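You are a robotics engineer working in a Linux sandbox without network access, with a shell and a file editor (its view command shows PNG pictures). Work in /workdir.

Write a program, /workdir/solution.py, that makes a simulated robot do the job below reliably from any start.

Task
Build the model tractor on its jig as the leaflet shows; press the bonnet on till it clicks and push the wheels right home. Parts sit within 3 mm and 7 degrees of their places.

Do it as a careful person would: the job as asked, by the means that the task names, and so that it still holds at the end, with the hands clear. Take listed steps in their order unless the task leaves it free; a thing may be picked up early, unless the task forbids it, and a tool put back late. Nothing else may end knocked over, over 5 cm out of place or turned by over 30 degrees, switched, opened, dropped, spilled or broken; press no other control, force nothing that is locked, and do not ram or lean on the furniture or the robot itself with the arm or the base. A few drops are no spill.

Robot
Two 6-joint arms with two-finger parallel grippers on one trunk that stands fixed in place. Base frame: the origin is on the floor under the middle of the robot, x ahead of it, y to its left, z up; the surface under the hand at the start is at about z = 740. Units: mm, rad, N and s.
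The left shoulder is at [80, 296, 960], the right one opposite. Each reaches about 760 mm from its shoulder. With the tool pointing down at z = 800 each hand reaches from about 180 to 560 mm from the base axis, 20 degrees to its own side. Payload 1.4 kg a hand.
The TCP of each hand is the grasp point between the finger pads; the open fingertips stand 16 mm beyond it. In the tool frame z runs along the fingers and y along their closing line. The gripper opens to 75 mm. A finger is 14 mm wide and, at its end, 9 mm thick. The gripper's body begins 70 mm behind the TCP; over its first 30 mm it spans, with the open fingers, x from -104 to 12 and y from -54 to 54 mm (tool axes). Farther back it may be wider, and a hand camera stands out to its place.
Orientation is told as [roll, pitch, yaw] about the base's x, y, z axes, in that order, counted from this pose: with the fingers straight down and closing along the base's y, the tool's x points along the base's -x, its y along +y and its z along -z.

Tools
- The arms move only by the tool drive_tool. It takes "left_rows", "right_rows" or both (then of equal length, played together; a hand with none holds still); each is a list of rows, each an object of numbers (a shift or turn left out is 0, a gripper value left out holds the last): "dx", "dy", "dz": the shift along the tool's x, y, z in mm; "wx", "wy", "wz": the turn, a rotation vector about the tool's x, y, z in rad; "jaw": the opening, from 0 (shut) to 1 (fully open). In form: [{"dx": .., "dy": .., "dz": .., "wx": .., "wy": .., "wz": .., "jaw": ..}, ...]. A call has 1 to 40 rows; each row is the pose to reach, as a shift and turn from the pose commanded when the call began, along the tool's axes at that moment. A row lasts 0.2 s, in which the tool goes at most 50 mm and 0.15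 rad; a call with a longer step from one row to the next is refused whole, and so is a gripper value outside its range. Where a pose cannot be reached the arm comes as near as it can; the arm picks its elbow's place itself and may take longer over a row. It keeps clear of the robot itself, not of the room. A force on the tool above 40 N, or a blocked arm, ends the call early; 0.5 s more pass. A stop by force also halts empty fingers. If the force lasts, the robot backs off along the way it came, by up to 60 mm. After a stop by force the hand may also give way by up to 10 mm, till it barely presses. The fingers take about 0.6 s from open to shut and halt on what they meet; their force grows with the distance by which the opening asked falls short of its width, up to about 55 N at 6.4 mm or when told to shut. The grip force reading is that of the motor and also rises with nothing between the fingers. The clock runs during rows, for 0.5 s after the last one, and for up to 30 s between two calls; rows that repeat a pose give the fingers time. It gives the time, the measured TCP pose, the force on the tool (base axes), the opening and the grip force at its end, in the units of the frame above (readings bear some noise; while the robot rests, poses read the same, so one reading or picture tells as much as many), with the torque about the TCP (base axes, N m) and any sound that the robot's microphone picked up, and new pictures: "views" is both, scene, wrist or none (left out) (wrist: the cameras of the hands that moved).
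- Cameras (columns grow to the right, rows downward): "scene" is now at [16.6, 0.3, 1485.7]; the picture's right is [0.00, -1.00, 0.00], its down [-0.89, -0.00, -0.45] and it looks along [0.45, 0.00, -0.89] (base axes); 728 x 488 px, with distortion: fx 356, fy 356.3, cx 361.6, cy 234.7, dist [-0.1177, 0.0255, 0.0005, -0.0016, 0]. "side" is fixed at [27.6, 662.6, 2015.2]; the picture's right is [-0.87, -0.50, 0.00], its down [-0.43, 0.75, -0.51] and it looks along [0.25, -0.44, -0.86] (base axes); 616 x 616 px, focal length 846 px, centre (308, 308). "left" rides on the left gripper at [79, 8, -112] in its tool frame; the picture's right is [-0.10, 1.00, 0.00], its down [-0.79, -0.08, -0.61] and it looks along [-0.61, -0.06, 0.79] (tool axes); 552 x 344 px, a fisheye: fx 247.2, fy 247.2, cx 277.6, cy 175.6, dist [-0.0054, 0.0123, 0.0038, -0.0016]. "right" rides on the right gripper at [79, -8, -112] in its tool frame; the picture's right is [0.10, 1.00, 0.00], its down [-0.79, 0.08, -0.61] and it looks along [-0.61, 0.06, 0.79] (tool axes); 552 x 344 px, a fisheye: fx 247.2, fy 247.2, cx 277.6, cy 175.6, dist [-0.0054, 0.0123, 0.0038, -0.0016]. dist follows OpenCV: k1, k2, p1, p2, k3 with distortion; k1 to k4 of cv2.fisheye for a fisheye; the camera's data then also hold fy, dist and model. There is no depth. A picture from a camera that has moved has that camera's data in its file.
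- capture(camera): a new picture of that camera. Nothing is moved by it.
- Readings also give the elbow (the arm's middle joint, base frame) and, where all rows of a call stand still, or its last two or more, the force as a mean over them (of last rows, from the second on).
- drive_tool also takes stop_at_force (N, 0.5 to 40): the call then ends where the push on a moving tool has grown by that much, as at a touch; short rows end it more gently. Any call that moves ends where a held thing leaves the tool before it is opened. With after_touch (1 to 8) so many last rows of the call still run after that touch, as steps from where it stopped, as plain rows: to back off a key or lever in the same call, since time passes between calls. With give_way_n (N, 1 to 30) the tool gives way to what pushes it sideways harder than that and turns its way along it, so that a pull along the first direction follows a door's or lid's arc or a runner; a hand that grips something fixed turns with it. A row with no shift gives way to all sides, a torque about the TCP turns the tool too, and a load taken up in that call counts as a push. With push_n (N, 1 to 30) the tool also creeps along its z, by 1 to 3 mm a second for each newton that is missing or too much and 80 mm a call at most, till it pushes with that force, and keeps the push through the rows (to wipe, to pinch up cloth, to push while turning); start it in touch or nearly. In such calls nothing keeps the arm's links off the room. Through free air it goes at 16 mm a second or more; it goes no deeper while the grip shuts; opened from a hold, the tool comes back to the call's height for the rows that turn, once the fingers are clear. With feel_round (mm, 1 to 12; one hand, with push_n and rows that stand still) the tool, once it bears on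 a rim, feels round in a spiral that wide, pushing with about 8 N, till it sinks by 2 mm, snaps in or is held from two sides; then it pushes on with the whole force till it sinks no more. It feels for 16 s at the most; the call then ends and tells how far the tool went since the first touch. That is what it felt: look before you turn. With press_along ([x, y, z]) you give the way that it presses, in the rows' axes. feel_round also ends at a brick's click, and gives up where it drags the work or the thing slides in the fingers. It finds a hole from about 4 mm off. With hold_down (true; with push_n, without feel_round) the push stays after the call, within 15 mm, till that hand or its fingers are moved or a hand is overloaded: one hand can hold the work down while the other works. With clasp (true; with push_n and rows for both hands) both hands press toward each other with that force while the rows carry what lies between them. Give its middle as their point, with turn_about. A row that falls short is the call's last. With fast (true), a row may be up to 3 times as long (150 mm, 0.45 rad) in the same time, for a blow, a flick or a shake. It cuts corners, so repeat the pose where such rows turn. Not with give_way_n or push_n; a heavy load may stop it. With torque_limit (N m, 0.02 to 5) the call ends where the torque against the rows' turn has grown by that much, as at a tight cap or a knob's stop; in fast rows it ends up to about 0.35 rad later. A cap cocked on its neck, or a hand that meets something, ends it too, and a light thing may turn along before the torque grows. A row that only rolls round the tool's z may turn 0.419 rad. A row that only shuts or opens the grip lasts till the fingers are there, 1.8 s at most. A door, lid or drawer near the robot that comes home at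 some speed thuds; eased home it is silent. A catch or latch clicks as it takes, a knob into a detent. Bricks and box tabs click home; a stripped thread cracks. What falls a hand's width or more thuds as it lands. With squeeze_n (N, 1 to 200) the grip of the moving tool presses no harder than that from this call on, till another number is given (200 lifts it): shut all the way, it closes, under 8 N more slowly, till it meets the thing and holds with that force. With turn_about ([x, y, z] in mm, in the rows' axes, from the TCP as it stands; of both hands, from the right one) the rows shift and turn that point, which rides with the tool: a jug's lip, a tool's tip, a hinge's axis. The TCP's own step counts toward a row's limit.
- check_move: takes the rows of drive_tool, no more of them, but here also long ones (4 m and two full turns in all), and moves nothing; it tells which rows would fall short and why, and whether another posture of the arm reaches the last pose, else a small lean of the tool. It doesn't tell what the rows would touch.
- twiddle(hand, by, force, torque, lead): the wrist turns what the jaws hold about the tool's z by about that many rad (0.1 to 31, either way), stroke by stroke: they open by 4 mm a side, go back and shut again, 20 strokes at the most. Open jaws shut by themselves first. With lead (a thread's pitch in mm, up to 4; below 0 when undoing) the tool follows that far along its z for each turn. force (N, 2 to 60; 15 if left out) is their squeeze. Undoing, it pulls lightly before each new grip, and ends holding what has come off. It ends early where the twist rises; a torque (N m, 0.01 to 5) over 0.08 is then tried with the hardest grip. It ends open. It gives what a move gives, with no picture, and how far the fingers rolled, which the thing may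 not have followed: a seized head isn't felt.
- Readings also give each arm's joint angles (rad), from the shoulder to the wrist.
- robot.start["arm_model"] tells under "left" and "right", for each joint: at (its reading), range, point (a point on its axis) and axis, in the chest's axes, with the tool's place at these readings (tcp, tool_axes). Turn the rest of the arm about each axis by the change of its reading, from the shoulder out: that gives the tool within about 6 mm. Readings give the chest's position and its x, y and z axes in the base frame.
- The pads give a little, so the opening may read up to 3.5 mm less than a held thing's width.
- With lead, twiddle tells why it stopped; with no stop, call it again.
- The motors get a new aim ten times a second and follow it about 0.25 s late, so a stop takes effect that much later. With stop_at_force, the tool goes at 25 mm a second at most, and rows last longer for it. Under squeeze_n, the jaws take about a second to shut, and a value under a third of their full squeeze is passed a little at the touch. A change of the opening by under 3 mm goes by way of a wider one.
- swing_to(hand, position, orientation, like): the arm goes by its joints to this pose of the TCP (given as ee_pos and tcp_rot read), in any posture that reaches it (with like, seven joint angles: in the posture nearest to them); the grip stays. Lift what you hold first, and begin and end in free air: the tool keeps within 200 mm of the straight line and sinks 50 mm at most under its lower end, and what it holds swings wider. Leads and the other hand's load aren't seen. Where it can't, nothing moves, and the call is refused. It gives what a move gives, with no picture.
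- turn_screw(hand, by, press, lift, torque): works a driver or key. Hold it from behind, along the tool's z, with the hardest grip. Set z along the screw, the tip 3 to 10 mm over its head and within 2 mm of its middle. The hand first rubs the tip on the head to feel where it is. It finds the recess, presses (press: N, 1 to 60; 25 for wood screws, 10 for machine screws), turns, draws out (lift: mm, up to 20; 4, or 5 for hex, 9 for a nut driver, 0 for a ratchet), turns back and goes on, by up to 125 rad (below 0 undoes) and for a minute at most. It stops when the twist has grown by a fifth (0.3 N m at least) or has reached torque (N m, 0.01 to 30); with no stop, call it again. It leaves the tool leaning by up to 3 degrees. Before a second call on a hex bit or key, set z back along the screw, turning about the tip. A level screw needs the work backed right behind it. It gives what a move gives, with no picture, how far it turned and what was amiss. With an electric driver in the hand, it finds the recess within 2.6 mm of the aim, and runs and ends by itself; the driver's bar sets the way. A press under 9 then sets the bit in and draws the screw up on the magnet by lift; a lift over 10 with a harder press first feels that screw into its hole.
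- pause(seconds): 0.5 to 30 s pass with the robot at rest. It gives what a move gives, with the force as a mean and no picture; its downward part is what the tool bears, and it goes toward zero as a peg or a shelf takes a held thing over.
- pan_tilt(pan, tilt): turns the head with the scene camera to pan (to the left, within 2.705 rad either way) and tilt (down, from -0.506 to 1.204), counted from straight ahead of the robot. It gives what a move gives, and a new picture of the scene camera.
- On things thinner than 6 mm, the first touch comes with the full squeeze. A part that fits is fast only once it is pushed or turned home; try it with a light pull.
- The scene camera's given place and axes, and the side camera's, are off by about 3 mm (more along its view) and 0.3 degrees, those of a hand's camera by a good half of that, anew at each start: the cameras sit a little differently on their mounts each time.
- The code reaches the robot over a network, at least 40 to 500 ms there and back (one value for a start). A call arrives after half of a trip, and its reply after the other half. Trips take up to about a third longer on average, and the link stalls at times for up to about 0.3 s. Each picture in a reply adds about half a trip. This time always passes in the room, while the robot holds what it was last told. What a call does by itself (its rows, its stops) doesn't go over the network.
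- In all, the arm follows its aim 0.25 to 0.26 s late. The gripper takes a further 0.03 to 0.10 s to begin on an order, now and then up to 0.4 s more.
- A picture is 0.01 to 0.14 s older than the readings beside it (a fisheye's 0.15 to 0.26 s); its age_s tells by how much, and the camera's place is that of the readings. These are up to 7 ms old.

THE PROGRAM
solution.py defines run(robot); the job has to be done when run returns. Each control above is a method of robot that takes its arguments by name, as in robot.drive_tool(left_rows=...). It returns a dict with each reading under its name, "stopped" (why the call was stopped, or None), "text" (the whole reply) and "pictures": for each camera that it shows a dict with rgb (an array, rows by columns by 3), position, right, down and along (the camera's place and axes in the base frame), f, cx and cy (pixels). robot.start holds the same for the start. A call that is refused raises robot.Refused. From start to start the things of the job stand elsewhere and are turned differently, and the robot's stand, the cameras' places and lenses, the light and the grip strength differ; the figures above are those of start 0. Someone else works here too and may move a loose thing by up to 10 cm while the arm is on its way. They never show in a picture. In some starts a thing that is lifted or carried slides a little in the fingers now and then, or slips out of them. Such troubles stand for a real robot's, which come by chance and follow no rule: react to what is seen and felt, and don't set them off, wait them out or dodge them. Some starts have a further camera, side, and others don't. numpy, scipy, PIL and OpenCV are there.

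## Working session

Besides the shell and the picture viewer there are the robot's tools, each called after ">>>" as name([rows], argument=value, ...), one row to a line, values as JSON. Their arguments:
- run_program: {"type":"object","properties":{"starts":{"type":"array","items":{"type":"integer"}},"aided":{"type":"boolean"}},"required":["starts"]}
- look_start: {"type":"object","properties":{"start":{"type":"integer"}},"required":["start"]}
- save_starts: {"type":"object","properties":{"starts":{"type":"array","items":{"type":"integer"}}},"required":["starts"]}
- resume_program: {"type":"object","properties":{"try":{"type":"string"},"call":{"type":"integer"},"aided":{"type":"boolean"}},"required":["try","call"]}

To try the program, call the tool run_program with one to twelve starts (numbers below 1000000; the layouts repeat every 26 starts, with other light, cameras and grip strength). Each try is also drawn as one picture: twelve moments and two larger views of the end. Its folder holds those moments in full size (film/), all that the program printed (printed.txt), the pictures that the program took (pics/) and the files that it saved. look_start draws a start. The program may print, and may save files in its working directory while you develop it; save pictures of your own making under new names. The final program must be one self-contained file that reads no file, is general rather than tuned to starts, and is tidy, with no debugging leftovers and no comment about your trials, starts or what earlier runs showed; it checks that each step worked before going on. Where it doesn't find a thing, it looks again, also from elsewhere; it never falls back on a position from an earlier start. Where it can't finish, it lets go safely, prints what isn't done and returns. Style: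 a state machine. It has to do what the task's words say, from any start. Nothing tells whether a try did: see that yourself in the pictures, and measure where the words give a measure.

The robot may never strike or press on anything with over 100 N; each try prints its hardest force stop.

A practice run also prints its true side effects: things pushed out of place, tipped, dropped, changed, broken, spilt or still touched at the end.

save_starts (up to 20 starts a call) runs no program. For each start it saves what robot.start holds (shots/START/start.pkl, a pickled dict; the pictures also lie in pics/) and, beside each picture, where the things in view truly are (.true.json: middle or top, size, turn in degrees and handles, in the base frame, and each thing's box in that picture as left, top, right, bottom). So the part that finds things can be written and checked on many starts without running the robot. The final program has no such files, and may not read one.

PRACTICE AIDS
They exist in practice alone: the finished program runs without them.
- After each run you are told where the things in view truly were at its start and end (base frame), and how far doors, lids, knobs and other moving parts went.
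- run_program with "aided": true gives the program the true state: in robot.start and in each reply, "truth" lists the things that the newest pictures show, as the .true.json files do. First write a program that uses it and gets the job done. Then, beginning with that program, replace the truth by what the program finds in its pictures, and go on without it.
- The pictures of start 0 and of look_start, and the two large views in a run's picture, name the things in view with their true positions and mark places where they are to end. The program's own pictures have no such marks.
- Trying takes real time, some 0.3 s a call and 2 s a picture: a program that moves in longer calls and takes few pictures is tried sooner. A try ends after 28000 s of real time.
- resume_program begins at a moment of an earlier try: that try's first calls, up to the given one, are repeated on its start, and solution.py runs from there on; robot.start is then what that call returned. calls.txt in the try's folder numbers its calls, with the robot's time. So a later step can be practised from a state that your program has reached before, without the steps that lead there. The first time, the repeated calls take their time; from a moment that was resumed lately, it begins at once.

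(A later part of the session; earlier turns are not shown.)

View /workdir/runs/046_start312/film.png

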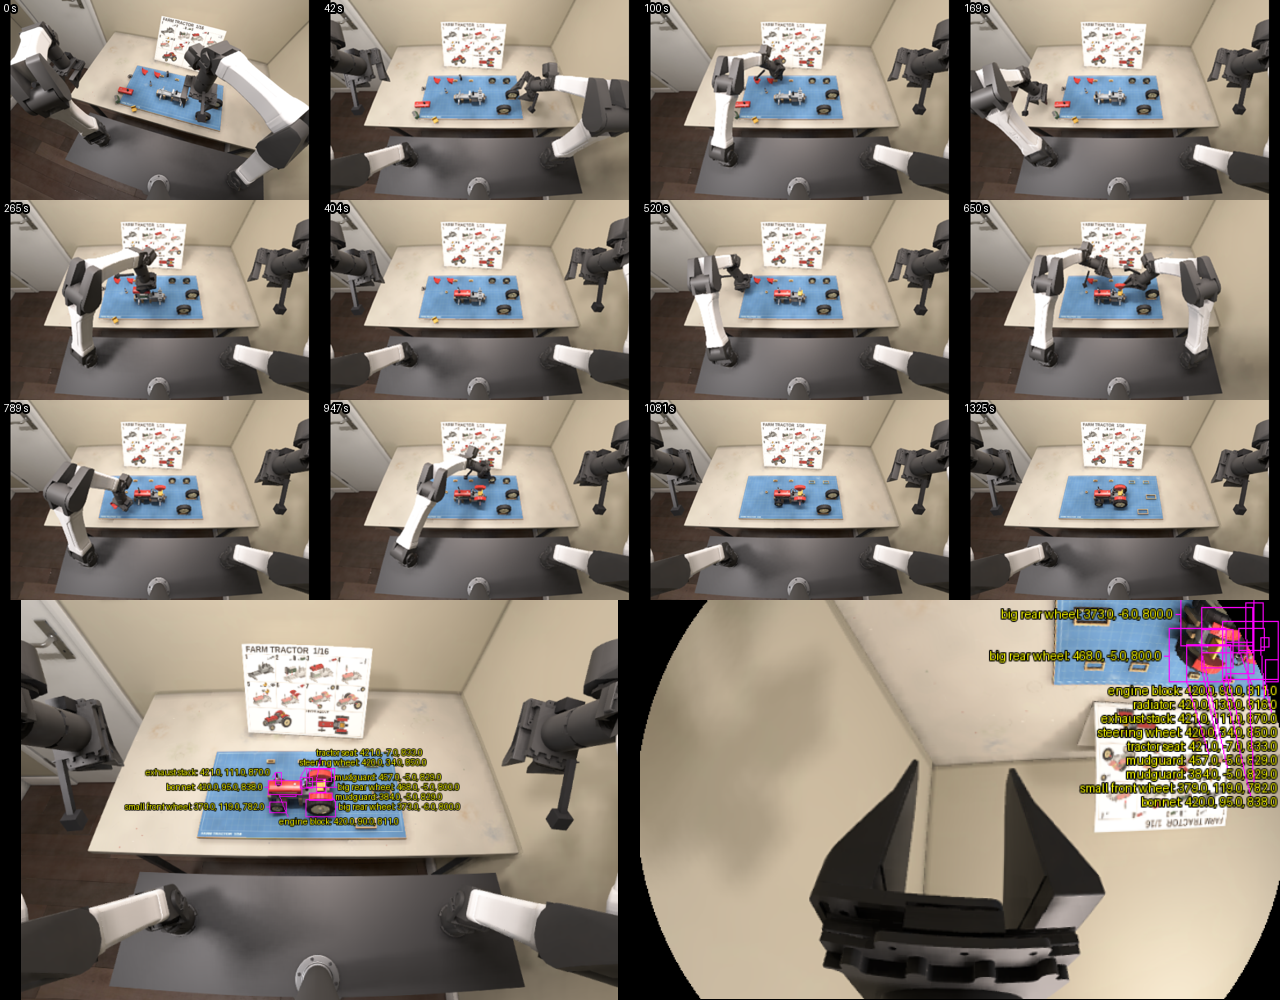

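```bash
cd /workdir && grep -n "steering" src/*.py; cat src/55_world.py src/68_survey.py
```

```text
src/45_models.py:41:def steering_solids():
src/45_models.py:75:    'steering wheel': Shape(steering_solids()),
src/47_slots.py:20:    slot('steering wheel', pose((0, -16, 93.9)), 11.3),
src/52_search.py:13:              'steering wheel': turns_about(EZ, 3), 'front wheel': wheel_turns(24), 'rear wheel': wheel_turns(120)}
src/52_search.py:15:               'seat': 'yellow', 'radiator': 'black', 'steering wheel': 'black', 'exhaust': 'black'}
src/70_plan.py:20:    'steering wheel': [((0, 0, 9.7), swung(EZ, deg(a), EX), 33.8, 0) for a in (0, 15, 30, 45)],
# ----------------------------------------------------------------------------------------------
# The things of the job, and the room that they leave to the arms
# ----------------------------------------------------------------------------------------------
class Thing:
    """A part: at a place of its own, or held by a hand (then grip is its pose in the tool's frame)."""

    def __init__(self, kind, place=None):
        self.kind, self.shape, self.place = kind, SHAPES[kind], place
        self.hand = self.grip = self.first_grip = self.width = self.slot = self.overview = None
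        self.examined = False

    @property
    def pose(self):
        return self.hand.tool @ self.grip if self.hand else self.place

    @property
    def body(self):
        return self.shape, self.pose

    @property
    def middle(self):
        return apply(self.pose, self.shape.middle)

    def hold(self, hand, grip, width):
        self.hand, self.grip, self.first_grip, self.width, self.overview = hand, grip, grip, width, None

    def drop(self):
        print(f'the {self.kind} has left the {self.hand.side} hand')
        self.place, self.hand, self.examined = self.pose, None, False

    def forget(self):
        self.place = self.hand = self.grip = self.slot = None
        self.examined = False


def ground_distance(pts):
    return np.minimum(pts[..., 2] - TABLE_Z, np.maximum(beyond_mat(pts) - 2, pts[..., 2]))


def furniture_distance(pts):
    """From the leaflet, which stands behind the board, and from the wall."""
    x, y, z = np.moveaxis(pts, -1, 0)
    return np.minimum(np.maximum(np.maximum(217 + 0.344 * z - 0.94 * x, np.abs(y) - 212), z - 255), y - SIDE_WALL)


def trunk_distance(pts):
    """From the robot's own deck and the stands of its arms, for points in the base frame."""
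    beyond = np.abs(pts) - (160, 420, 870)
    deck = size(np.maximum(beyond, 0)) + np.minimum(beyond.max(-1), 0)
    return np.minimum(deck, np.maximum(np.hypot(pts[..., 0] - 60, np.abs(pts[..., 1]) - 300) - 70, pts[..., 2] - 1000))


class Obstacles:
    """Bodies at rest, to be kept clear of."""

    def __init__(self, bodies):
        self.shapes = [shape for shape, _ in bodies]
        self.inverses = inv(np.array([T for _, T in bodies]))
        self.middles = np.array([apply(T, shape.middle) for shape, T in bodies])
        self.lo, self.hi, self.radii = (np.array([getattr(shape, key) for shape in self.shapes])[:, None]
                                        for key in ('lo', 'hi', 'radius'))

    def distance(self, moving, limit=FIELD_RANGE, rough=False):
        """The least distance, up to a limit, for each pose of the moving bodies; rough: of corners only."""
        least = np.full(len(moving[0][1]), limit)
        for shape, poses in moving:
            middles = apply(self.inverses, apply(poses, shape.middle))
            near = size(np.maximum(np.maximum(self.lo - middles, middles - self.hi), 0)) < shape.radius + limit
            if near.any():
                near &= shape.outside(apply(inv(poses), self.middles)).T < self.radii + limit
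            for i in np.nonzero(near.any(1))[0]:
                other, close = self.shapes[i], np.nonzero(near[i] & (least > -2))[0]
                ours, theirs = (shape.corners, other.corners) if rough else (shape.skin, other.skin)
                for first in range(0, len(close), 200):
                    some = close[first:first + 200]
                    there = self.inverses[i] @ poses[some]
                    least[some] = np.minimum.reduce([least[some], other.nearness(there, ours, limit),
                                                     shape.nearness(inv(there), theirs, limit)])
        return least


def hand_bodies(tools, opening, finger=FINGER_HULL, palm=PALM_HULL):
    return [(finger, T) for T in finger_poses(tools, opening)] + [(palm, tools)]


def corners(bodies):
    return np.concatenate([apply(T, shape.corners) for shape, T in bodies], -2)


def hand_height(tools, opening):
    """How far a hand stays above the ground; the back of a finger may come down on the board's edge."""
    backs = [apply(T, FINGER_BACK) for T in finger_poses(tools, opening)]
    return ground_distance(np.concatenate([corners(hand_bodies(tools, opening, FINGER, PALM)), *backs], -2)).min(-1)


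def outline_points(bodies):
    return np.concatenate([apply(T, shape.sparse_skin) for shape, T in bodies], -2)


class Berth:
    """The robot keeps its arms much farther apart than their size asks; so distances from an arm count for less."""

    SCALE = 0.37

    def __init__(self, bodies):
        self.tree = KDTree(np.vstack([apply(T, shape.skin) for shape, T in bodies]))

    def distance(self, moving):
        far = FIELD_RANGE / self.SCALE
        return self.tree.query(outline_points(moving), eps=0.1, distance_upper_bound=far)[0].min(-1) * self.SCALE
# ----------------------------------------------------------------------------------------------
# Finding the board and the parts
# ----------------------------------------------------------------------------------------------
MAT_HEIGHT = 750.0
HEAD_AIMS = [(0, 1.05), (0, 0.9), (0.3, 1.0), (-0.3, 1.0), (0, 1.2), (0.6, 0.9), (-0.6, 0.9)]
SEARCH_SPOTS = [(60, -60), (60, 60), (120, -230), (-20, -250), (-100, 0), (100, 260), (-60, 280), (0, 420), (0, -420)]


def cube(middle, half):
    return np.asarray(middle) + box(pm(half), pm(half), (0, half), '')[0][0]


def slanted(d):
    """A price for directions of view: least for one that is steep, but clear of the glare from above."""
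    return 6 * (d[:, 2] + 0.83) ** 2 + 8 * np.maximum(-d[:, 2] - 0.9, 0)


def has_moved(thing, view):
    """Whether the colours at a thing's place have changed since the head last saw it."""
    pts = apply(thing.place, thing.shape.skin)
    colours = [each.colours(each.pixels(pts)[0][None])[0] for each in (thing.overview, view)]
    return (size(colours[0] - colours[1]) > 45).mean() > 0.15


class Survey:
    def __init__(self, cell):
        self.cell, self.mistakes = cell, []

    def find_board(self):
        for pan, tilt in HEAD_AIMS:
            board = find_board(self.cell.ask('pan_tilt', pan=pan, tilt=tilt)['pictures']['scene'], MAT_HEIGHT)
            if board is not None:
                return self.cell.set_board(board)
        raise Setback('the board is not to be seen')

    def calibrate(self, arm):
        """Looks at the mat's corners and at the chassis, to learn where the camera and the fingers truly are."""
        cell = self.cell
        targets = [(-60, 230 * arm.sign, 0), (100, 230 * arm.sign, 0), (0, 70, 50), (0, -55, 60)]
        for attempt in range(9):
            if len(arm.calibration.samples) < len(targets):
                cell.go_to_see([arm], cube(targets[len(arm.calibration.samples)], 20), [],
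                               lambda d: 2 * (d[:, 2] + 1) + cell.random.random(len(d)), 200, 300)
                view = cell.look(arm)
                if attempt == 0:
                    self.find_fingers(arm, view)
        cell.park(arm)
        if len(arm.calibration.samples) < len(targets):
            raise Setback(f"the {arm.side} camera does not find the mat's grid")

    @staticmethod
    def find_fingers(arm, view):
        fingers = Shape(both_sides(moved(FINGER.solids, pose(EY * arm.opening / 2)), 1), 2)
        view = copy(view)
        view.cam, view.eye, view.robot, view.trust = arm.read_mount, arm.read_mount[:3, 3], [(PALM, pose())], 1.0
        fit = fit_edges(fingers, pose(), [view], [], leeway(1.7, 0.2))
        arm.mount = inv(fit.pose) @ arm.read_mount
        note('mount', show(fit.pose), '%.2f' % fit.share)

    def find_chassis(self):
        if self.cell.follow_base(self.cell.chassis, self.cell.views) < FAIR_SHARE:
            raise Setback('the chassis is not on its jig')

    def take_stock(self):
        """From the head: notices which loose parts have moved, and finds those whose places are not known."""
        cell = self.cell
        cell.park(*cell.arms)
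        view = cell.look_from_head()
        for thing in cell.loose():
            if thing.overview and thing.place is not None and has_moved(thing, view):
                note('changed', thing.kind)
                thing.forget()
            thing.overview = view
        self.find_in_holders(view)
        self.find_in(view)

    def mistaken(self, kind, spot):
        """Whether a close look has shown that no such part lies there."""
        return any(sought == kind and size((at - spot)[:2]) < 20 for sought, at in self.mistakes)

    def find_in_holders(self, view):
        cell = self.cell
        for thing in cell.missing():
            for place in HOLDERS.get(thing.kind, []):
                taken = any(size(T[:3, 3] - place) < 15 for shape, T in cell.bodies() if shape is thing.shape)
                if not taken and not self.mistaken(thing.kind, place):
                    patch = Patch(view, place + thing.shape.middle, 80, 1.5, cell.bodies())
                    found = match(thing.shape, pose(place), [patch], 3)
                    note('holder', thing.kind, '%.2f' % found.quality)
                    if found.quality > -0.22:
                        thing.place = pose(place)
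                        break

    def find_in(self, view):
        cell = self.cell
        if not cell.missing():
            return
        patch = Patch(view, np.array([60, 0, 8.0]), (280, 560), 2.0, cell.bodies())
        for thing in cell.missing():
            spots = [spot for spot in patch.spots(thing.kind) if not self.mistaken(thing.kind, spot)]
            rivals = sum(MAIN_PAINTS[other.kind] == MAIN_PAINTS[thing.kind] for other in cell.missing())
            found = max((recognise(thing.kind, spot, [view], cell.bodies(), 4 + 0.5 * thing.shape.radius)
                         for spot in spots[:rivals + 1]), key=lambda found: found.worth, default=None)
            if found and found.quality > 0.15:
                thing.place = found.pose
                patch.allow_for(*thing.body)

    def search(self, thing):
        """Looks round with the hands for a part that the head does not see."""
        cell = self.cell
        for x, y in SEARCH_SPOTS:
            with suppress(Setback):
                pts = cube((x, y, 0), 45)
                arm = cell.go_to_see(cell.arms, pts, cell.bodies(), lambda d: d[:, 0] + d[:, 2], 230, 330)
                self.find_in(cell.look(arm))
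                cell.park(arm)
            if thing.place is not None:
                return
        self.mistakes = []
        raise Setback(f'the {thing.kind} is not to be seen')

    def examine(self, thing):
        """Finds how a part lies, from two sides or more; and its neighbours too, where they show."""
        cell, views = self.cell, []
        spot, pts = thing.middle, apply(thing.place, thing.shape.few_points)
        for _ in range(4):
            seen = np.array([unit(spot - view.eye) for view in views] + [EZ])
            arm = cell.go_to_see(cell.arms, pts, cell.bodies(thing),
                                 lambda d: slanted(d) + 12 * np.maximum(d @ seen.T - 0.75, 0).sum(1), 160, 260)
            views.append(cell.look(arm))
            if len(views) > 1 and self.identify(thing, views):
                break
        else:
            self.mistakes.append((thing.kind, spot))
            thing.forget()
        if not thing.examined:
            raise Setback(f'the {thing.kind} is not where it seemed to be')
        for other in cell.loose():
            if other.place is not None and not other.examined and size(other.middle - spot) < 130:
                pts = apply(other.place, other.shape.skin)
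                if all(view.sees(pts, cell.bodies(other)).mean() > 0.7 for view in views):
                    self.identify(other, views)

    def look_over(self, pts, directions):
        """Views of some points on the tractor, from near each of the directions."""
        cell, views = self.cell, []
        for direction in unit(directions):
            with suppress(Setback):
                arm = cell.go_to_see(cell.free_arms(), pts, [], lambda d: 6 * (1 - d @ direction), 170, 290)
                views.append(cell.look(arm))
        if not views:
            raise Setback('no hand can look at the tractor')
        cell.follow_base(cell.chassis, views)
        return views

    def find_tractor(self):
        """Measures a tractor that has been disturbed. If it has left its jig, its bonnet gives it away."""
        cell, bonnet = self.cell, self.cell.thing('bonnet')
        views = self.look_over(cube((0, 0, 30), 70), ((0.4, -0.6, -0.7), (0.4, 0.6, -0.7)))
        others = FIXTURES + [thing.body for thing in cell.loose() if thing.place is not None]
        raised = shifted(bonnet.slot.place, 6 * EZ)
        patches = [Patch(view, apply(raised, bonnet.shape.middle), 140, 2.0, others) for view in views]
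        found = sorted((match(bonnet.shape, raised @ spin(EZ, yaw) @ spin(EY, roll), patches, 60)
                        for yaw, roll in product(range(-30, 31, 6), (-16, 0, 16))), key=lambda found: -found.area)
        guesses = [fit_edges(bonnet.shape, each.pose, views, others, leeway(3, (3, 7, 3))).pose @ inv(bonnet.slot.place)
                   for each in found[:5]]
        fits = [cell.fit_base(cell.chassis, T, views, leeway(1.5, 1.5)) for T in (cell.chassis.pose, *guesses)]
        fit = max(fits, key=lambda fit: fit.share)
        note('  tractor', np.array([fit.share for fit in fits]) * 100, show(fit.pose))
        cell.place_base(cell.chassis, fit.pose if fit.share >= FAIR_SHARE else pose())

    def seating(self, thing, slot, views):
        """Measures a part at its slot, and tells whether it is 'home', 'near' to that or 'away'."""
        cell = self.cell
        seat, way_out = cell.nearest_seat(slot, thing.place), cell.slot_pose(slot)[1]
        guesses = [seat, shifted(seat, way_out * 4), shifted(seat, way_out * slot.depth * 0.7)]
        guesses += [thing.place] * bool(apart(thing.place, seat)[0] < slot.depth + 8)
        fit = max((fit_edges(thing.shape, guess, views, cell.bodies(thing), leeway(1.2, 2.5)) for guess in guesses),
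                  key=lambda fit: fit.share - apart(fit.pose, seat)[0] / 100)
        distance, angle = apart(fit.pose, cell.nearest_seat(slot, fit.pose))
        note('  seating', slot.name, off(fit.pose, seat), '%.2f %.0f' % (fit.share, fit.length), cell.robot.file)
        if fit.length < 12:
            return 'home'
        if fit.share < FAIR_SHARE:
            return 'away'
        thing.place = fit.pose
        return 'home' if distance < 2.2 and angle < 6.5 and gap(seat, fit.pose)[:3] @ way_out < 1.6 else 'near'

    def identify(self, thing, views):
        """Sets the pose of the part that the views show at a thing's place: itself, or one of its paint and size."""
        cell = self.cell
        rivals = {other.kind: other for other in cell.loose() if not other.examined and other.kind not in HOLDERS
                  and MAIN_PAINTS[other.kind] == MAIN_PAINTS[thing.kind]}
        doubt = 4 + 0.4 * thing.shape.radius
        found, which = max(((recognise(kind, thing.middle, views, cell.bodies(thing), doubt), other)
                            for kind, other in {**rivals, thing.kind: thing}.items()), key=lambda pair: pair[0].worth)
        note('  identify', thing.kind, which.kind, 'q%.2f e%.2f' % (found.quality, found.share), show(found.pose))
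        if found.share < 0.42 or found.quality < (0.3 if found.share < 0.58 else 0.12):
            return False
        thing.forget()
        which.place, which.examined = found.pose, True
        return True
```

```bash
cd /workdir && cat src/65_cell.py
```

```text
# ----------------------------------------------------------------------------------------------
# The robot among the things: moves that keep clear of them, and looks at them
# ----------------------------------------------------------------------------------------------
LEVEL = np.array([4.0, 1.5])  # degrees by which the chassis may lean sideways and lengthways
KEEL = np.array([(0, -76, 38.0), (0, 94, 38.0)])


def rolled(degrees):
    """The chassis as it leans over an edge of its jig; the farther it leans, the more it has slid off that edge."""
    edge = pose((14 * np.sign(degrees), 0, 38))
    return shifted(edge @ spin(EY, degrees) @ inv(edge), -EX * degrees * abs(degrees) / 95)


def pitched(degrees):
    """The chassis as it rests with one end on top of the posts that should stand beyond it."""
    edge = pose((0, 58 if degrees < 0 else -70, 38))
    return shifted(edge @ spin(EX, degrees) @ inv(edge), EY * 2.5 * np.sign(degrees))


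CHASSIS_LEEWAY = leeway((0.7, 0.7, 0.2), (0.15, 0.2, 0.4))
MISHAPS = ([(rolled(degrees), leeway((1.5, 0.7, 0.6), (0.3, 1.8, 0.5))) for degrees in range(-20, 21, 4) if degrees]
           + [(pitched(degrees), leeway((0.7, 1.5, 0.3), (0.3, 0.4, 0.4))) for degrees in (-4.0, 1.9)])


def between(A, B, step):
    """Poses on the straight way from A (left out) to B."""
    distance, angle = apart(A, B)
    count = int(max(distance, 3 * angle) / step) + 1
    return nudged(A, np.outer(np.arange(1, count + 1) / count, gap(A, B)))


class Cell:
    def __init__(self, robot):
        self.robot, self.random = robot, np.random.default_rng(1)
        self.arms = [Arm(robot.start, side) for side in ('left', 'right')]
        self.balances = {camera: np.ones(3) for camera in ('left', 'right', 'scene')}
        self.chassis = Thing('chassis', pose())
        self.things = [self.chassis] + [Thing(kind) for kind in MAIN_PAINTS for slot in SLOTS if slot.kind == kind]
        self.views, self.head, self.sound_samples = [], None, []
        self.latched = self.askew = False
        self.set_board(pose((420, 0, 750)))

    def ask(self, control, **arguments):
        """Calls one of the robot's controls, and listens for the bonnet's catch."""
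        reply = getattr(self.robot, control)(**arguments)
        for sound in re.findall(r'\b(?:snap|click|pop)', reply['text'].partition('heard')[2]):
            self.latched = sound != 'pop'
        return reply

    def set_board(self, board):
        self.board, self.deck = board, (DECK, inv(board))
        for arm in self.arms:
            arm.calibration.from_base = inv(board)

    def other(self, arm):
        return self.arms[arm is self.arms[0]]

    def thing(self, kind):
        return next(thing for thing in self.things if thing.kind == kind)

    def loose(self):
        return [thing for thing in self.things[1:] if not thing.slot and not thing.hand]

    def missing(self):
        return [thing for thing in self.loose() if thing.place is None]

    def held_by(self, arm):
        return next((thing for thing in self.things if thing.hand is arm), None)

    def free_arms(self):
        return [arm for arm in self.arms if not self.held_by(arm)]

    @property
    def lean(self):
        """By how many degrees the chassis leans to its right and forward."""
        return np.degrees(np.arcsin(self.chassis.pose[:2, 2]))

    @property
    def leans(self):
        return bool((np.abs(self.lean) > LEVEL).any())

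    @property
    def off_jig(self):
        return size((apply(self.chassis.pose, KEEL) - KEEL)[:, :2]).max() > 9

    def slot_pose(self, slot):
        """Where a part belongs, and the way that it comes out."""
        base = self.thing(slot.on).pose
        return base @ slot.place, base[:3, :3] @ slot.way_out

    def nearest_seat(self, slot, T):
        """Of the poses, all alike, in which a part sits in a slot: the one that is turned least from T."""
        seats = self.slot_pose(slot)[0] @ symmetries(slot.kind)
        return seats[apart(seats, T)[1].argmin()]

    def bodies(self, *left_out):
        return FIXTURES + [thing.body for thing in self.things if thing not in left_out and thing.pose is not None]

    def robot_bodies(self, *arms):
        return [body for arm in arms for body in arm.bodies(finger=FINGER, palm=PALM)]

    # -- room to move ---------------------------------------------------------------------------
    def obstacles(self, arm, more=(), left_out=None):
        """What an arm has to keep clear of; more holds bodies of the other arm as it will be later."""
        other = [*self.other(arm).bodies(), *more]
        return Obstacles([*self.bodies(self.held_by(arm), left_out), *other]), Berth(other)

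    def clearance(self, arm, links, obstacles, rough=False, opening=None):
        moving, held = arm.bodies(links, opening), self.held_by(arm)
        (things, other_arm), load = obstacles, [(held.shape, moving[-1][1] @ held.grip)] if held else []
        pts = corners(moving + load)
        return np.minimum.reduce([ground_distance(pts).min(-1), furniture_distance(pts).min(-1),
                                  things.distance(moving + load, rough=rough), other_arm.distance(moving)])

    def vias(self, arm, ends):
        """Postures above and behind the ends of a move, toward home, and some at random."""
        tools = arm.tool_at(ends)
        near, margin = arm.links_for(np.concatenate([shifted(tools, EZ * d) for d in (25, 60, 110)]
                                                    + [backed(tools, d) for d in (30, 80, 150)]
                                                    + [shifted(tools, (d / 6, 0, d)) for d in (60, 130)]), 1)
        folded = [ends + share * (arm.home - ends) * (0, 1, 1, 1, 0, 0) for share in (0.15, 0.3, 0.6, 1.0)]
        drawn = ends[0] + self.random.random((30, 6)) * (ends[1] - ends[0])
        drawn += self.random.random((30, 1)) * (arm.home - drawn) + self.random.normal(0, 0.2, (30, 6))
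        return np.clip(np.vstack([near[margin > -0.15], *folded, arm.home, *arm.trail, drawn]),
                       arm.chain.lo + 0.04, arm.chain.hi - 0.04)

    def route(self, arm, goal, opening=None, caution=1.0):
        """Link angles to pass on a clear way to the goal, or None. Away from its ends the way needs more room."""
        ends, obstacles = np.array([arm.links, goal]), self.obstacles(arm)
        room = self.clearance(arm, ends, obstacles, False, opening) * 0.8 - 1.5
        trunk_room = arm.trunk_room(ends, opening) - 1

        def clear(links, rough):
            gone, ample = caution * effort(links[:, None] - ends), (FIELD_RANGE - 2) * caution ** 0.5
            good = self.clearance(arm, links, obstacles, rough, opening) >= np.minimum((room + gone / 6).min(1), ample)
            return good & (arm.trunk_room(links, opening) >= np.minimum((trunk_room + gone / 25).min(1), 14))

        @lru_cache(None)
        def passable(a, b):
            links = np.linspace(nodes[a], nodes[b], 2 + int(lengths[a, b] / 14))
            return clear(links[1::2], True).all() and clear(links, False).all()

        vias = self.vias(arm, ends)
        nodes = np.vstack([ends, vias[clear(vias, True)]])
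        lengths = effort(nodes[:, None] - nodes) + 20
        for _ in range(300):
            onward, path = shortest_path(lengths, indices=1, return_predecessors=True)[1], [0]
            if onward[0] < 0:
                break
            while path[-1] != 1:
                path.append(onward[path[-1]])
            blocked = next((edge for edge in zip(path, path[1:]) if not passable(*sorted(edge))), None)
            if blocked is None:
                return list(nodes[path[1:]])
            lengths[blocked] = lengths[blocked[::-1]] = np.inf
        return None

    # -- moves ----------------------------------------------------------------------------------
    def regain(self, arm):
        """A stop leaves the commanded pose unknown; a swing to where the hand is makes it known again."""
        with suppress(self.robot.Refused):
            if arm.stopped_at:
                place, turn, joints = (list(arm.stopped_at[arm.side + key])
                                       for key in ('_ee_pos', '_tcp_rot', '_joint angles'))
                arm.read(self.ask('swing_to', hand=arm.side, position=place, orientation=turn, like=joints))
                arm.command, arm.stopped_at = read_pose(arm.stopped_at, arm.side), None

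    def drive(self, arm, commands, passed=(), opening=None, **limits):
        """Plays commanded poses; passed holds the link angles that they are to bring about."""
        self.regain(arm)
        commands = within_row_limits(arm.command, commands)
        while commands:
            now, commands = commands[:40], commands[40:]
            rows = as_rows(arm.command, now)
            if opening is not None:
                rows[0]['jaw'] = float(np.clip(opening / FULL_OPENING, 0, 1))
            order = {arm.side + '_rows': rows}
            if len(rows) > 2 and 'fall short' in self.ask('check_move', **order)['text']:
                note('  SHORT', self.robot.last['text'].split('(', 1)[1][:110])
                raise NoWay(f'the {arm.side} arm cannot go that way')
            reply = self.ask('drive_tool', **order, **limits)
            arm.command = now[-1]
            for each in self.arms:
                each.read(reply, passed if each is arm and not commands and not reply['stopped'] else ())
            distance, angle = apart(arm.command, read_pose(reply, arm.side))
            if reply['stopped'] or 'out of reach' in reply['text'] or (not commands and (distance > 45 or angle > 9)):
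                for each in self.arms:
                    each.command, each.stopped_at = read_pose(reply, each.side), reply
                    if self.held_by(each) and re.search(f'{each.side} hand.*left the tool', reply['stopped'] or ''):
                        self.held_by(each).drop()
                raise Setback(f"the {arm.side} hand was {reply['stopped'] or 'short of its aim'}")

    def follow(self, arm, path, step, opening=None, room=None):
        path = paced(arm, path, step, room)
        commands = arm.chain.fk(arm.led(path))
        self.drive(arm, [*commands] + [commands[-1]] * 2, path, opening)

    def travel(self, arm, goal, opening=None, way=None):
        for caution in (1, 1, 0.5, 0.25):
            way = way or self.route(arm, goal, opening, caution)
        if way is None:
            raise Setback(f'the {arm.side} hand has no clear way')
        arm.trail, arm.retreat = arm.trail[-10:] + [arm.links, *way[:-1]], None
        room = partial(self.clearance, arm, obstacles=self.obstacles(arm), opening=opening)
        self.follow(arm, way, 32, opening, room)

    def slide(self, arm, tool, step=7):
        """A straight move of the tool."""
        links = arm.links_along(between(arm.tool, tool, 6))
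        distance, angle = apart(arm.tool_at(links[-1]), tool)
        if distance > 4 or angle > 8:
            raise Setback(f'the {arm.side} hand is at the end of its reach')
        self.follow(arm, links, step)

    def stroke(self, arm, goal, way_out, length, deeper=0.0):
        """A stroke whose run-up has room, also when it is aimed deeper than the goal."""
        obstacles = self.obstacles(arm)
        onward = np.diff(arm.links_for(shifted(goal, np.outer((0, -deeper), way_out)))[0], axis=0)

        def room(links, commands):
            return np.minimum.reduce([self.clearance(arm, links, obstacles), arm.trunk_room(commands) + 8,
                                      self.clearance(arm, links + onward, obstacles)])

        return Stroke(arm, goal, way_out, length, room)

    def strike(self, stroke, aim):
        path, commands = stroke.rows(aim)
        self.drive(stroke.arm, stroke.arm.chain.fk(commands), path)

    def press(self, arm, tool, point, force):
        """A straight move of the tool, at whose end it presses with a force for a moment."""
        path = paced(arm, arm.links_for(between(arm.tool, tool, 6))[0], 5)
        path = np.vstack([path, [path[-1]] * 13])
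        share = np.interp(np.arange(-len(path), 0), (-15, -11, -6, -1), (0, 1, 1, 0))
        self.drive(arm, arm.chain.fk(arm.led(path) + np.outer(share, arm.bearing(point, force))), path)

    def wiggle(self, arm, tool, way_out):
        """Leans toward poses round one that lies beyond what the tool touches, so that a lead-in can draw a part in."""
        ways = swung(way_out, np.arange(12) * np.pi / 3, unit(np.cross(way_out, EY)))
        links = arm.links_for(shifted(tool, np.vstack([ways * np.linspace(1.0, 2.2, 12)[:, None], (0, 0, 0)])))[0]
        commands = links + arm.lead(np.where(links > arm.links, 1, -1))
        self.drive(arm, arm.chain.fk(np.repeat(commands, 2, 0)))

    def ease(self, arm):
        """Takes the load off the joints."""
        now, slack = arm.chain.ik(arm.command)[0], arm.links + arm.SAG
        self.drive(arm, arm.chain.fk(np.linspace(now, slack, 3)[1:]))

    def set_jaws(self, arm, opening, squeeze=200):
        self.drive(arm, [arm.command], opening=opening, squeeze_n=squeeze)

    def back_away(self, arm):
        """A short straight move, mostly up and back, along the way that leaves the most room."""
        ways = unit(EZ - arm.tool[:3, 2] + self.random.normal(0, 0.8, (60, 3)))
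        paths = arm.links_along(shifted(arm.tool, ways[:, None] * np.linspace(5, 40, 8)[:, None]))
        links = paths.reshape(-1, 6)
        room = np.minimum(self.clearance(arm, links, self.obstacles(arm)), arm.trunk_room(links) + 5)
        self.follow(arm, paths[np.exp(-room / 4).reshape(len(ways), -1).sum(1).argmin()], 7)

    def park(self, *arms):
        """Takes arms home, in an order that leaves each a way."""
        arms = [arm for arm in arms if effort(arm.links - arm.home) > 30]
        while arms:
            arm, way = next(((arm, way) for arm in arms for way in [self.route(arm, arm.home)] if way), (arms[0], None))
            if way is None:
                self.back_away(arm)
            self.travel(arm, arm.home, way=way)
            arms.remove(arm)

    # -- looks ----------------------------------------------------------------------------------
    def look(self, arm):
        picture = self.ask('capture', camera=arm.side)['pictures'][arm.side]
        calibration = arm.calibration
        arm.q = arm.chain.ik(camera_pose(picture) @ inv(arm.read_mount))[0]
        guess, spread = calibration.camera(arm.q, arm.slack)[0], calibration.spread(arm.q, arm.slack)
        located = locate_camera(picture['rgb'], Lens(picture), guess, spread)
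        if located:
            calibration.learn(arm.q, arm.slack, *located)
        view = self.view(arm.side, picture, calibration.camera(arm.q, arm.slack)[0], 1.0 if located else 0.3)
        self.views = self.views[-39:] + [view]
        return view

    def view(self, camera, picture, cam, trust):
        self.balances[camera] = white_balance(picture['rgb'], self.balances[camera])
        robot = self.robot_bodies(*self.arms) + [self.deck] * (camera != 'scene')
        return View(picture, cam, robot, self.balances[camera], trust)

    def follow_base(self, base, views):
        """Measures the chassis, or a part that carries another; what is fitted goes along with the chassis."""
        guess, prior = (pose(), CHASSIS_LEEWAY) if base is self.chassis else (base.place, leeway(0.5, 0.4))
        fit = self.fit_base(base, guess, views, prior)
        if base is self.chassis and fit.share < 0.52 and fit.length > 12:
            leaning = max((self.fit_base(base, T, views, prior) for T, prior in MISHAPS), key=lambda fit: fit.share)
            note('  leaning %.2f %.2f' % (fit.share, leaning.share), show(leaning.pose))
            fit = leaning if leaning.share > max(fit.share + 0.12, FAIR_SHARE) else fit
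        self.place_base(base, fit.pose)
        share = fit.share if fit.length > 12 else FAIR_SHARE
        self.askew = share < FAIR_SHARE or self.leans
        return share

    def fit_base(self, base, guess, views, prior):
        self.place_base(base, guess)
        return fit_edges(base.shape, guess, views, self.bodies(base), prior)

    def place_base(self, base, place):
        change = place @ inv(base.place)
        for thing in self.things:
            if thing is base or (thing.slot and base is self.chassis):
                thing.place = rigid(change @ thing.place)

    def tool_turns(self, arm, target, count):
        """Turns of the tool, at random, such as the arm may take near a point."""
        draw, toward = self.random.uniform, apply(self.board, target) - arm.chain.points[0]
        R = (spin(EZ, np.degrees(np.arctan2(toward[1], toward[0])) + draw(-20, 20, count))
             @ spin(EY, draw(-65, 10, count)) @ spin(EX, draw(-50, 50, count)) @ spin(EZ, draw(-115, 115, count)))
        return pose(R=(inv(self.board) @ R)[:, :3, :3] @ TOOL_DOWN)

    def viewpoints(self, arm, target, near, far, count=2500):
        """Link angles and camera poses, at random, that show a point above the fingers."""
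        draw, cams = self.random.uniform, self.tool_turns(arm, target, count) @ arm.mount
        rays = arm.lens.rays(np.stack([draw(100, 455, count), draw(50, 120, count)], 1))
        cams[:, :3, 3] = target - (cams[:, :3, :3] @ rays[..., None])[..., 0] * draw(near, far, (count, 1))
        tools = cams @ inv(arm.mount)
        lowest = 35 if len(arm.calibration.samples) > 1 else 140
        good = (arm.chain.ik(self.board @ tools)[1] > 0.15) & (tools[:, 2, 3] > lowest) & (cams[:, 2, 3] > 70)
        if not good.any():
            return np.zeros((0, 6)), cams[good]
        links, margin = arm.links_for(tools[good], 1)
        return links[margin > 0.1], cams[good][margin > 0.1]

    def go_to_see(self, arms, pts, hidden_by, price, near=150, far=270, keep_off=()):
        """Takes one of the arms to where some points show best; price rates the directions of view."""
        target, choices = pts.mean(0), []
        for arm in arms:
            links, cams = self.viewpoints(arm, target, near, far)
            sight = target - cams[:, :3, 3]
            marks = in_frame(arm.lens, apply(inv(cams), MAT_MARKS), 10)
            mat = (marks[1] & (marks[0][..., 1] < 170) & (size(MAT_MARKS - cams[:, None, :3, 3]) < 380)).sum(1)
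            costs = (price(unit(sight)) + size(sight) / 100 + effort(links - arm.links) / 1200
                     + np.maximum(12 - mat, 0) / 4)
            best, obstacles = np.argsort(costs), self.obstacles(arm, keep_off)
            best = best[arm.trunk_room(links[best]) > 15] if len(best) else best
            for rough, kept in ((True, 40), (False, 25)):
                best = best[self.clearance(arm, links[best], obstacles, rough) > 20][:kept] if len(best) else best
            bodies = [*hidden_by, self.deck, *self.robot_bodies(self.other(arm))]
            for i in best:
                d = pts - cams[i, :3, 3]
                own = hand_bodies(cams[i] @ inv(arm.mount), arm.opening, FINGER, PALM)
                shown = in_frame(arm.lens, apply(inv(cams[i]), pts), 12)[1]
                shown &= reach_along(bodies + own, cams[i, :3, 3], unit(d)) > size(d) - 1
                choices.append((costs[i] + 4 * (1 - shown.mean()), arm, links[i]))
        for _, arm, links in sorted(choices, key=lambda choice: choice[0])[:8]:
            way = self.route(arm, links)
            if way:
                with suppress(NoWay):
                    self.travel(arm, links, way=way)
                    return arm
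        raise Setback('no hand can look there')

    def look_from_head(self):
        picture = self.ask('capture', camera='scene')['pictures']['scene']
        board = find_board(picture, self.board[2, 3])
        guess = inv(self.board if board is None else board) @ camera_pose(picture)
        located = locate_head(picture, guess)
        if located is not None:
            self.follow_board(located)
        return self.view('scene', picture, guess if located is None else located, 0.3)

    def follow_board(self, head):
        """Notices from the head's pose in the board frame whether the board has slid, and allows for it."""
        if self.head is None:
            self.head = head
        slide = gap(pose(), head @ inv(self.head)) * (1, 1, 0, 0, 0, 1)
        note('  board', slide[:2], '%.2f' % np.degrees(slide[5]))
        if size(slide[:2]) + 150 * abs(slide[5]) > 1.5:
            self.head, slide = head, nudged(pose(), slide)
            self.set_board(self.board @ inv(slide))
            for arm, samples in zip(self.arms, self.sound_samples):
                if samples:
                    arm.calibration.refit([(q, slack, slide @ cam, weight) for q, slack, cam, weight in samples])
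        self.sound_samples = [arm.calibration.samples for arm in self.arms]
```

```bash
cd /workdir && cat dev/c1.py; cat dev/c3.py; cat dev/replay.py; grep -h "seating steering" runs/04[45]_*/log.txt | cut -c1-150
```

```text
exec(open('/workdir/dev/world.py').read())
# close-ups straight from a run's pics: RUN_startS CAMS FROM TO STEP x y z(base) span
import json
def pic(f):
    p=json.load(open(f[:-3]+'json')); p['rgb']=cv2.imread(f)[:,:,::-1].copy()
    return SimpleNamespace(rgb=p['rgb'],lens=Lens(p),cam=camera_pose(p),eye=camera_pose(p)[:3,3])
fs=sorted(glob.glob(f'/workdir/runs/{sys.argv[1]}/pics/*.png'),key=lambda f:int(os.path.basename(f).split('_')[0]))
fs=[f for f in fs if f.split('_')[-1][0] in sys.argv[2] and 'side' not in f and int(sys.argv[3])<=int(os.path.basename(f).split('_')[0])<=int(sys.argv[4])][::int(sys.argv[5])]
px=int(sys.argv[10]) if len(sys.argv)>10 else 260
print(len(fs))
out([closeup(pic(f),np.array(sys.argv[6:9],float),float(sys.argv[9]),px=px,text=os.path.basename(f)[:-4]) for f in fs[:48]],1600//px)
exec(open('/workdir/dev/replay.py').read())
s,lo,hi,nb=map(int,sys.argv[2:6])
c,V=replay(sys.argv[1],s); build(c,nb)
globals()['note']=lambda *a:0
ns=[n for n in V if lo<=n<=hi]; i=0
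while i<len(ns):
    g=[ns[i]]
    if i+1<len(ns) and ns[i+1]==ns[i]+1: g.append(ns[i+1])
    i+=len(g); vs=[V[n] for n in g]
    for v in vs: v.robot=[b for w in vs for b in hand_bodies(w.tool,12.5,FINGER,PALM)]
    share=c.follow_base(c.chassis,vs)
    print(g,[v.side[0] for v in vs],'chassis',show(c.chassis.pose),'%.2f'%share,'tool',vs[0].tool[:3,3],vs[0].tool[:3,2])
exec(open('/workdir/dev/world.py').read())
import json
def picture_of(f):
    p=json.load(open(f[:-3]+'json')); p['rgb']=cv2.imread(f)[:,:,::-1].copy(); return p
def replay(run,s,upto=9999):
    """views of a run without snapshots: call -> View (board frame)"""
    st=pickle.load(open(f'/workdir/shots/{s}/start.pkl','rb')); c=Cell(SimpleNamespace(start=st)); c.set_board(board_true(s%26))
    fs=sorted(glob.glob(f'/workdir/runs/{run}_start{s}/pics/*.png'),key=lambda f:int(os.path.basename(f).split('_')[0]))
    cache=f'/workdir/runs/{run}_start{s}/cams.pkl'; D=pickle.load(open(cache,'rb')) if os.path.exists(cache) else {}
    V={}
    for f in fs:
        n=int(os.path.basename(f).split('_')[0]); side=f.split('_')[-1][:-4]
        if n==0 or n>upto or side not in('left','right'): continue
        arm=c.arms[side=='right']; p=picture_of(f); k=arm.calibration
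        arm.q=arm.chain.ik(camera_pose(p)@inv(arm.read_mount))[0]
        if n not in D or D.get('upto',0)<upto:
            r=locate_camera(p['rgb'],Lens(p),k.camera(arm.q,arm.slack)[0],k.spread(arm.q,arm.slack)+np.diag([.5]*3+[1e-5]*3))
            if r: k.learn(arm.q,arm.slack,*r)
            D[n]=(r[0] if r else k.camera(arm.q,arm.slack)[0],r[1] if r else None)
        c.balances[side]=white_balance(p['rgb'],c.balances[side])
        V[n]=View(p,D[n][0],[],c.balances[side],1.0 if D[n][1] is not None else 0.3); V[n].side=side; V[n].info=D[n][1]; V[n].tool=D[n][0]@inv(arm.read_mount)
    D['upto']=max(upto,D.get('upto',0)); pickle.dump(D,open(cache,'wb'))
    return c,V
def build(c,n):
    for s in SLOTS[:n]:
        t=next(t for t in c.things if t.kind==s.kind and not t.slot); t.place=c.slot_pose(s)[0]; t.slot=s
  seating steering wheel [0.1 0.2 0.5|0.1 1.2 -0.3] 0.63 370 pics/414_right.png
  seating steering wheel [-0.1 -0.6 0.4|-0.6 1.1 -0.5] 0.54 535 pics/841_right.png
  seating steering wheel [0.2 -0.1 0.5|-0.9 -2.2 -0.6] 0.57 383 pics/359_right.png
  seating steering wheel [-0.5 -0.0 0.7|-0.8 2.0 -1.6] 0.61 581 pics/762_right.png
  seating steering wheel [-0.8 0.5 1.5|1.9 3.5 0.1] 0.55 204 pics/391_right.png
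  seating steering wheel [-0.2 0.2 0.4|-0.1 1.3 2.0] 0.57 620 pics/776_right.png
  seating steering wheel [-0.4 0.4 0.5|1.0 -0.5 0.2] 0.63 284 pics/417_right.png
  seating steering wheel [0.1 0.3 0.6|-0.2 0.9 2.0] 0.58 507 pics/784_right.png
  seating steering wheel [-0.5 0.2 0.4|1.2 0.1 -0.3] 0.54 312 pics/345_right.png
  seating steering wheel [0.1 -0.2 0.3|-0.1 0.7 0.2] 0.45 553 pics/697_right.png
  seating steering wheel [-0.3 -0.4 1.0|-1.8 1.9 0.4] 0.63 246 pics/396_right.png
  seating steering wheel [0.1 0.1 0.3|0.8 0.8 1.7] 0.58 603 pics/784_right.png
  seating steering wheel [0.0 -0.2 0.7|0.4 -0.7 0.3] 0.65 376 pics/391_right.png
  seating steering wheel [-0.7 -0.3 0.6|-0.5 2.5 -0.5] 0.60 570 pics/765_right.png
  seating steering wheel [0.4 0.2 0.6|1.1 0.2 -0.9] 0.59 256 pics/396_right.png
  seating steering wheel [-0.1 -0.2 -0.0|-1.3 1.7 -0.4] 0.44 454 pics/822_right.png
  seating steering wheel [-0.5 -0.3 0.6|0.2 1.8 -0.1] 0.56 289 pics/356_right.png
  seating steering wheel [0.3 0.1 0.2|1.1 -0.6 -0.2] 0.65 207 pics/362_right.png
  seating steering wheel [0.3 0.3 0.3|0.8 0.3 -0.4] 0.53 568 pics/796_right.png
  seating steering wheel [0.0 0.0 0.5|-0.3 1.7 -0.3] 0.58 706 pics/816_right.png
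  seating steering wheel [0.1 0.1 0.7|-0.1 0.8 0.6] 0.46 413 pics/561_right.png
  seating steering wheel [-0.3 0.0 0.6|-1.9 2.5 -0.2] 0.48 613 pics/897_left.png
  seating steering wheel [0.1 -0.0 0.6|0.9 -0.6 -0.3] 0.59 410 pics/347_right.png
  seating steering wheel [-0.3 -0.1 0.7|-0.4 1.6 0.2] 0.62 646 pics/699_right.png
  seating steering wheel [-0.1 0.1 0.3|-1.4 0.9 -0.2] 0.62 422 pics/392_right.png
  seating steering wheel [-0.2 0.1 0.8|-0.3 1.8 -0.2] 0.62 603 pics/805_right.png
  seating steering wheel [-0.7 0.1 0.5|0.4 1.5 0.0] 0.53 300 pics/361_right.png
  seating steering wheel [-0.5 0.0 0.8|0.1 0.7 -0.6] 0.64 693 pics/875_right.png
  seating steering wheel [0.9 0.3 0.6|0.5 -0.5 -0.3] 0.55 231 pics/424_right.png
  seating steering wheel [0.0 0.1 0.5|-0.4 0.9 -1.3] 0.58 632 pics/830_right.png
  seating steering wheel [0.2 -0.1 0.6|0.5 -0.1 -0.1] 0.60 233 pics/385_right.png
  seating steering wheel [0.2 0.1 -0.1|-1.4 2.1 -0.4] 0.52 490 pics/823_right.png
  seating steering wheel [0.1 0.2 0.4|0.2 0.2 -1.0] 0.70 266 pics/378_right.png
  seating steering wheel [-0.8 -0.2 0.6|-1.2 1.5 -0.7] 0.63 578 pics/714_right.png
  seating steering wheel [-0.3 0.2 0.9|2.6 -0.8 -0.4] 0.63 261 pics/386_right.png
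  seating steering wheel [-0.6 -0.2 0.6|-0.6 2.9 -1.7] 0.58 550 pics/782_right.png
  seating steering wheel [0.9 0.3 -0.0|-1.6 0.7 0.2] 0.55 290 pics/521_right.png
  seating steering wheel [-0.2 0.4 0.4|-0.2 2.6 1.7] 0.54 516 pics/920_right.png
  seating steering wheel [0.1 0.4 0.6|1.7 0.7 -0.3] 0.65 320 pics/397_right.png
  seating steering wheel [-0.0 0.0 0.3|0.1 1.2 -0.1] 0.58 545 pics/739_right.png
  seating steering wheel [0.2 0.1 1.4|1.1 -0.6 0.0] 0.49 398 pics/365_right.png
  seating steering wheel [-0.8 -0.2 0.5|-0.6 1.5 -0.1] 0.51 648 pics/751_left.png
  seating steering wheel [0.4 -1.0 -0.0|0.7 -0.5 -0.1] 0.52 269 pics/384_right.png
  seating steering wheel [-1.0 -0.3 0.8|-0.9 2.0 -0.3] 0.52 552 pics/837_right.png
```

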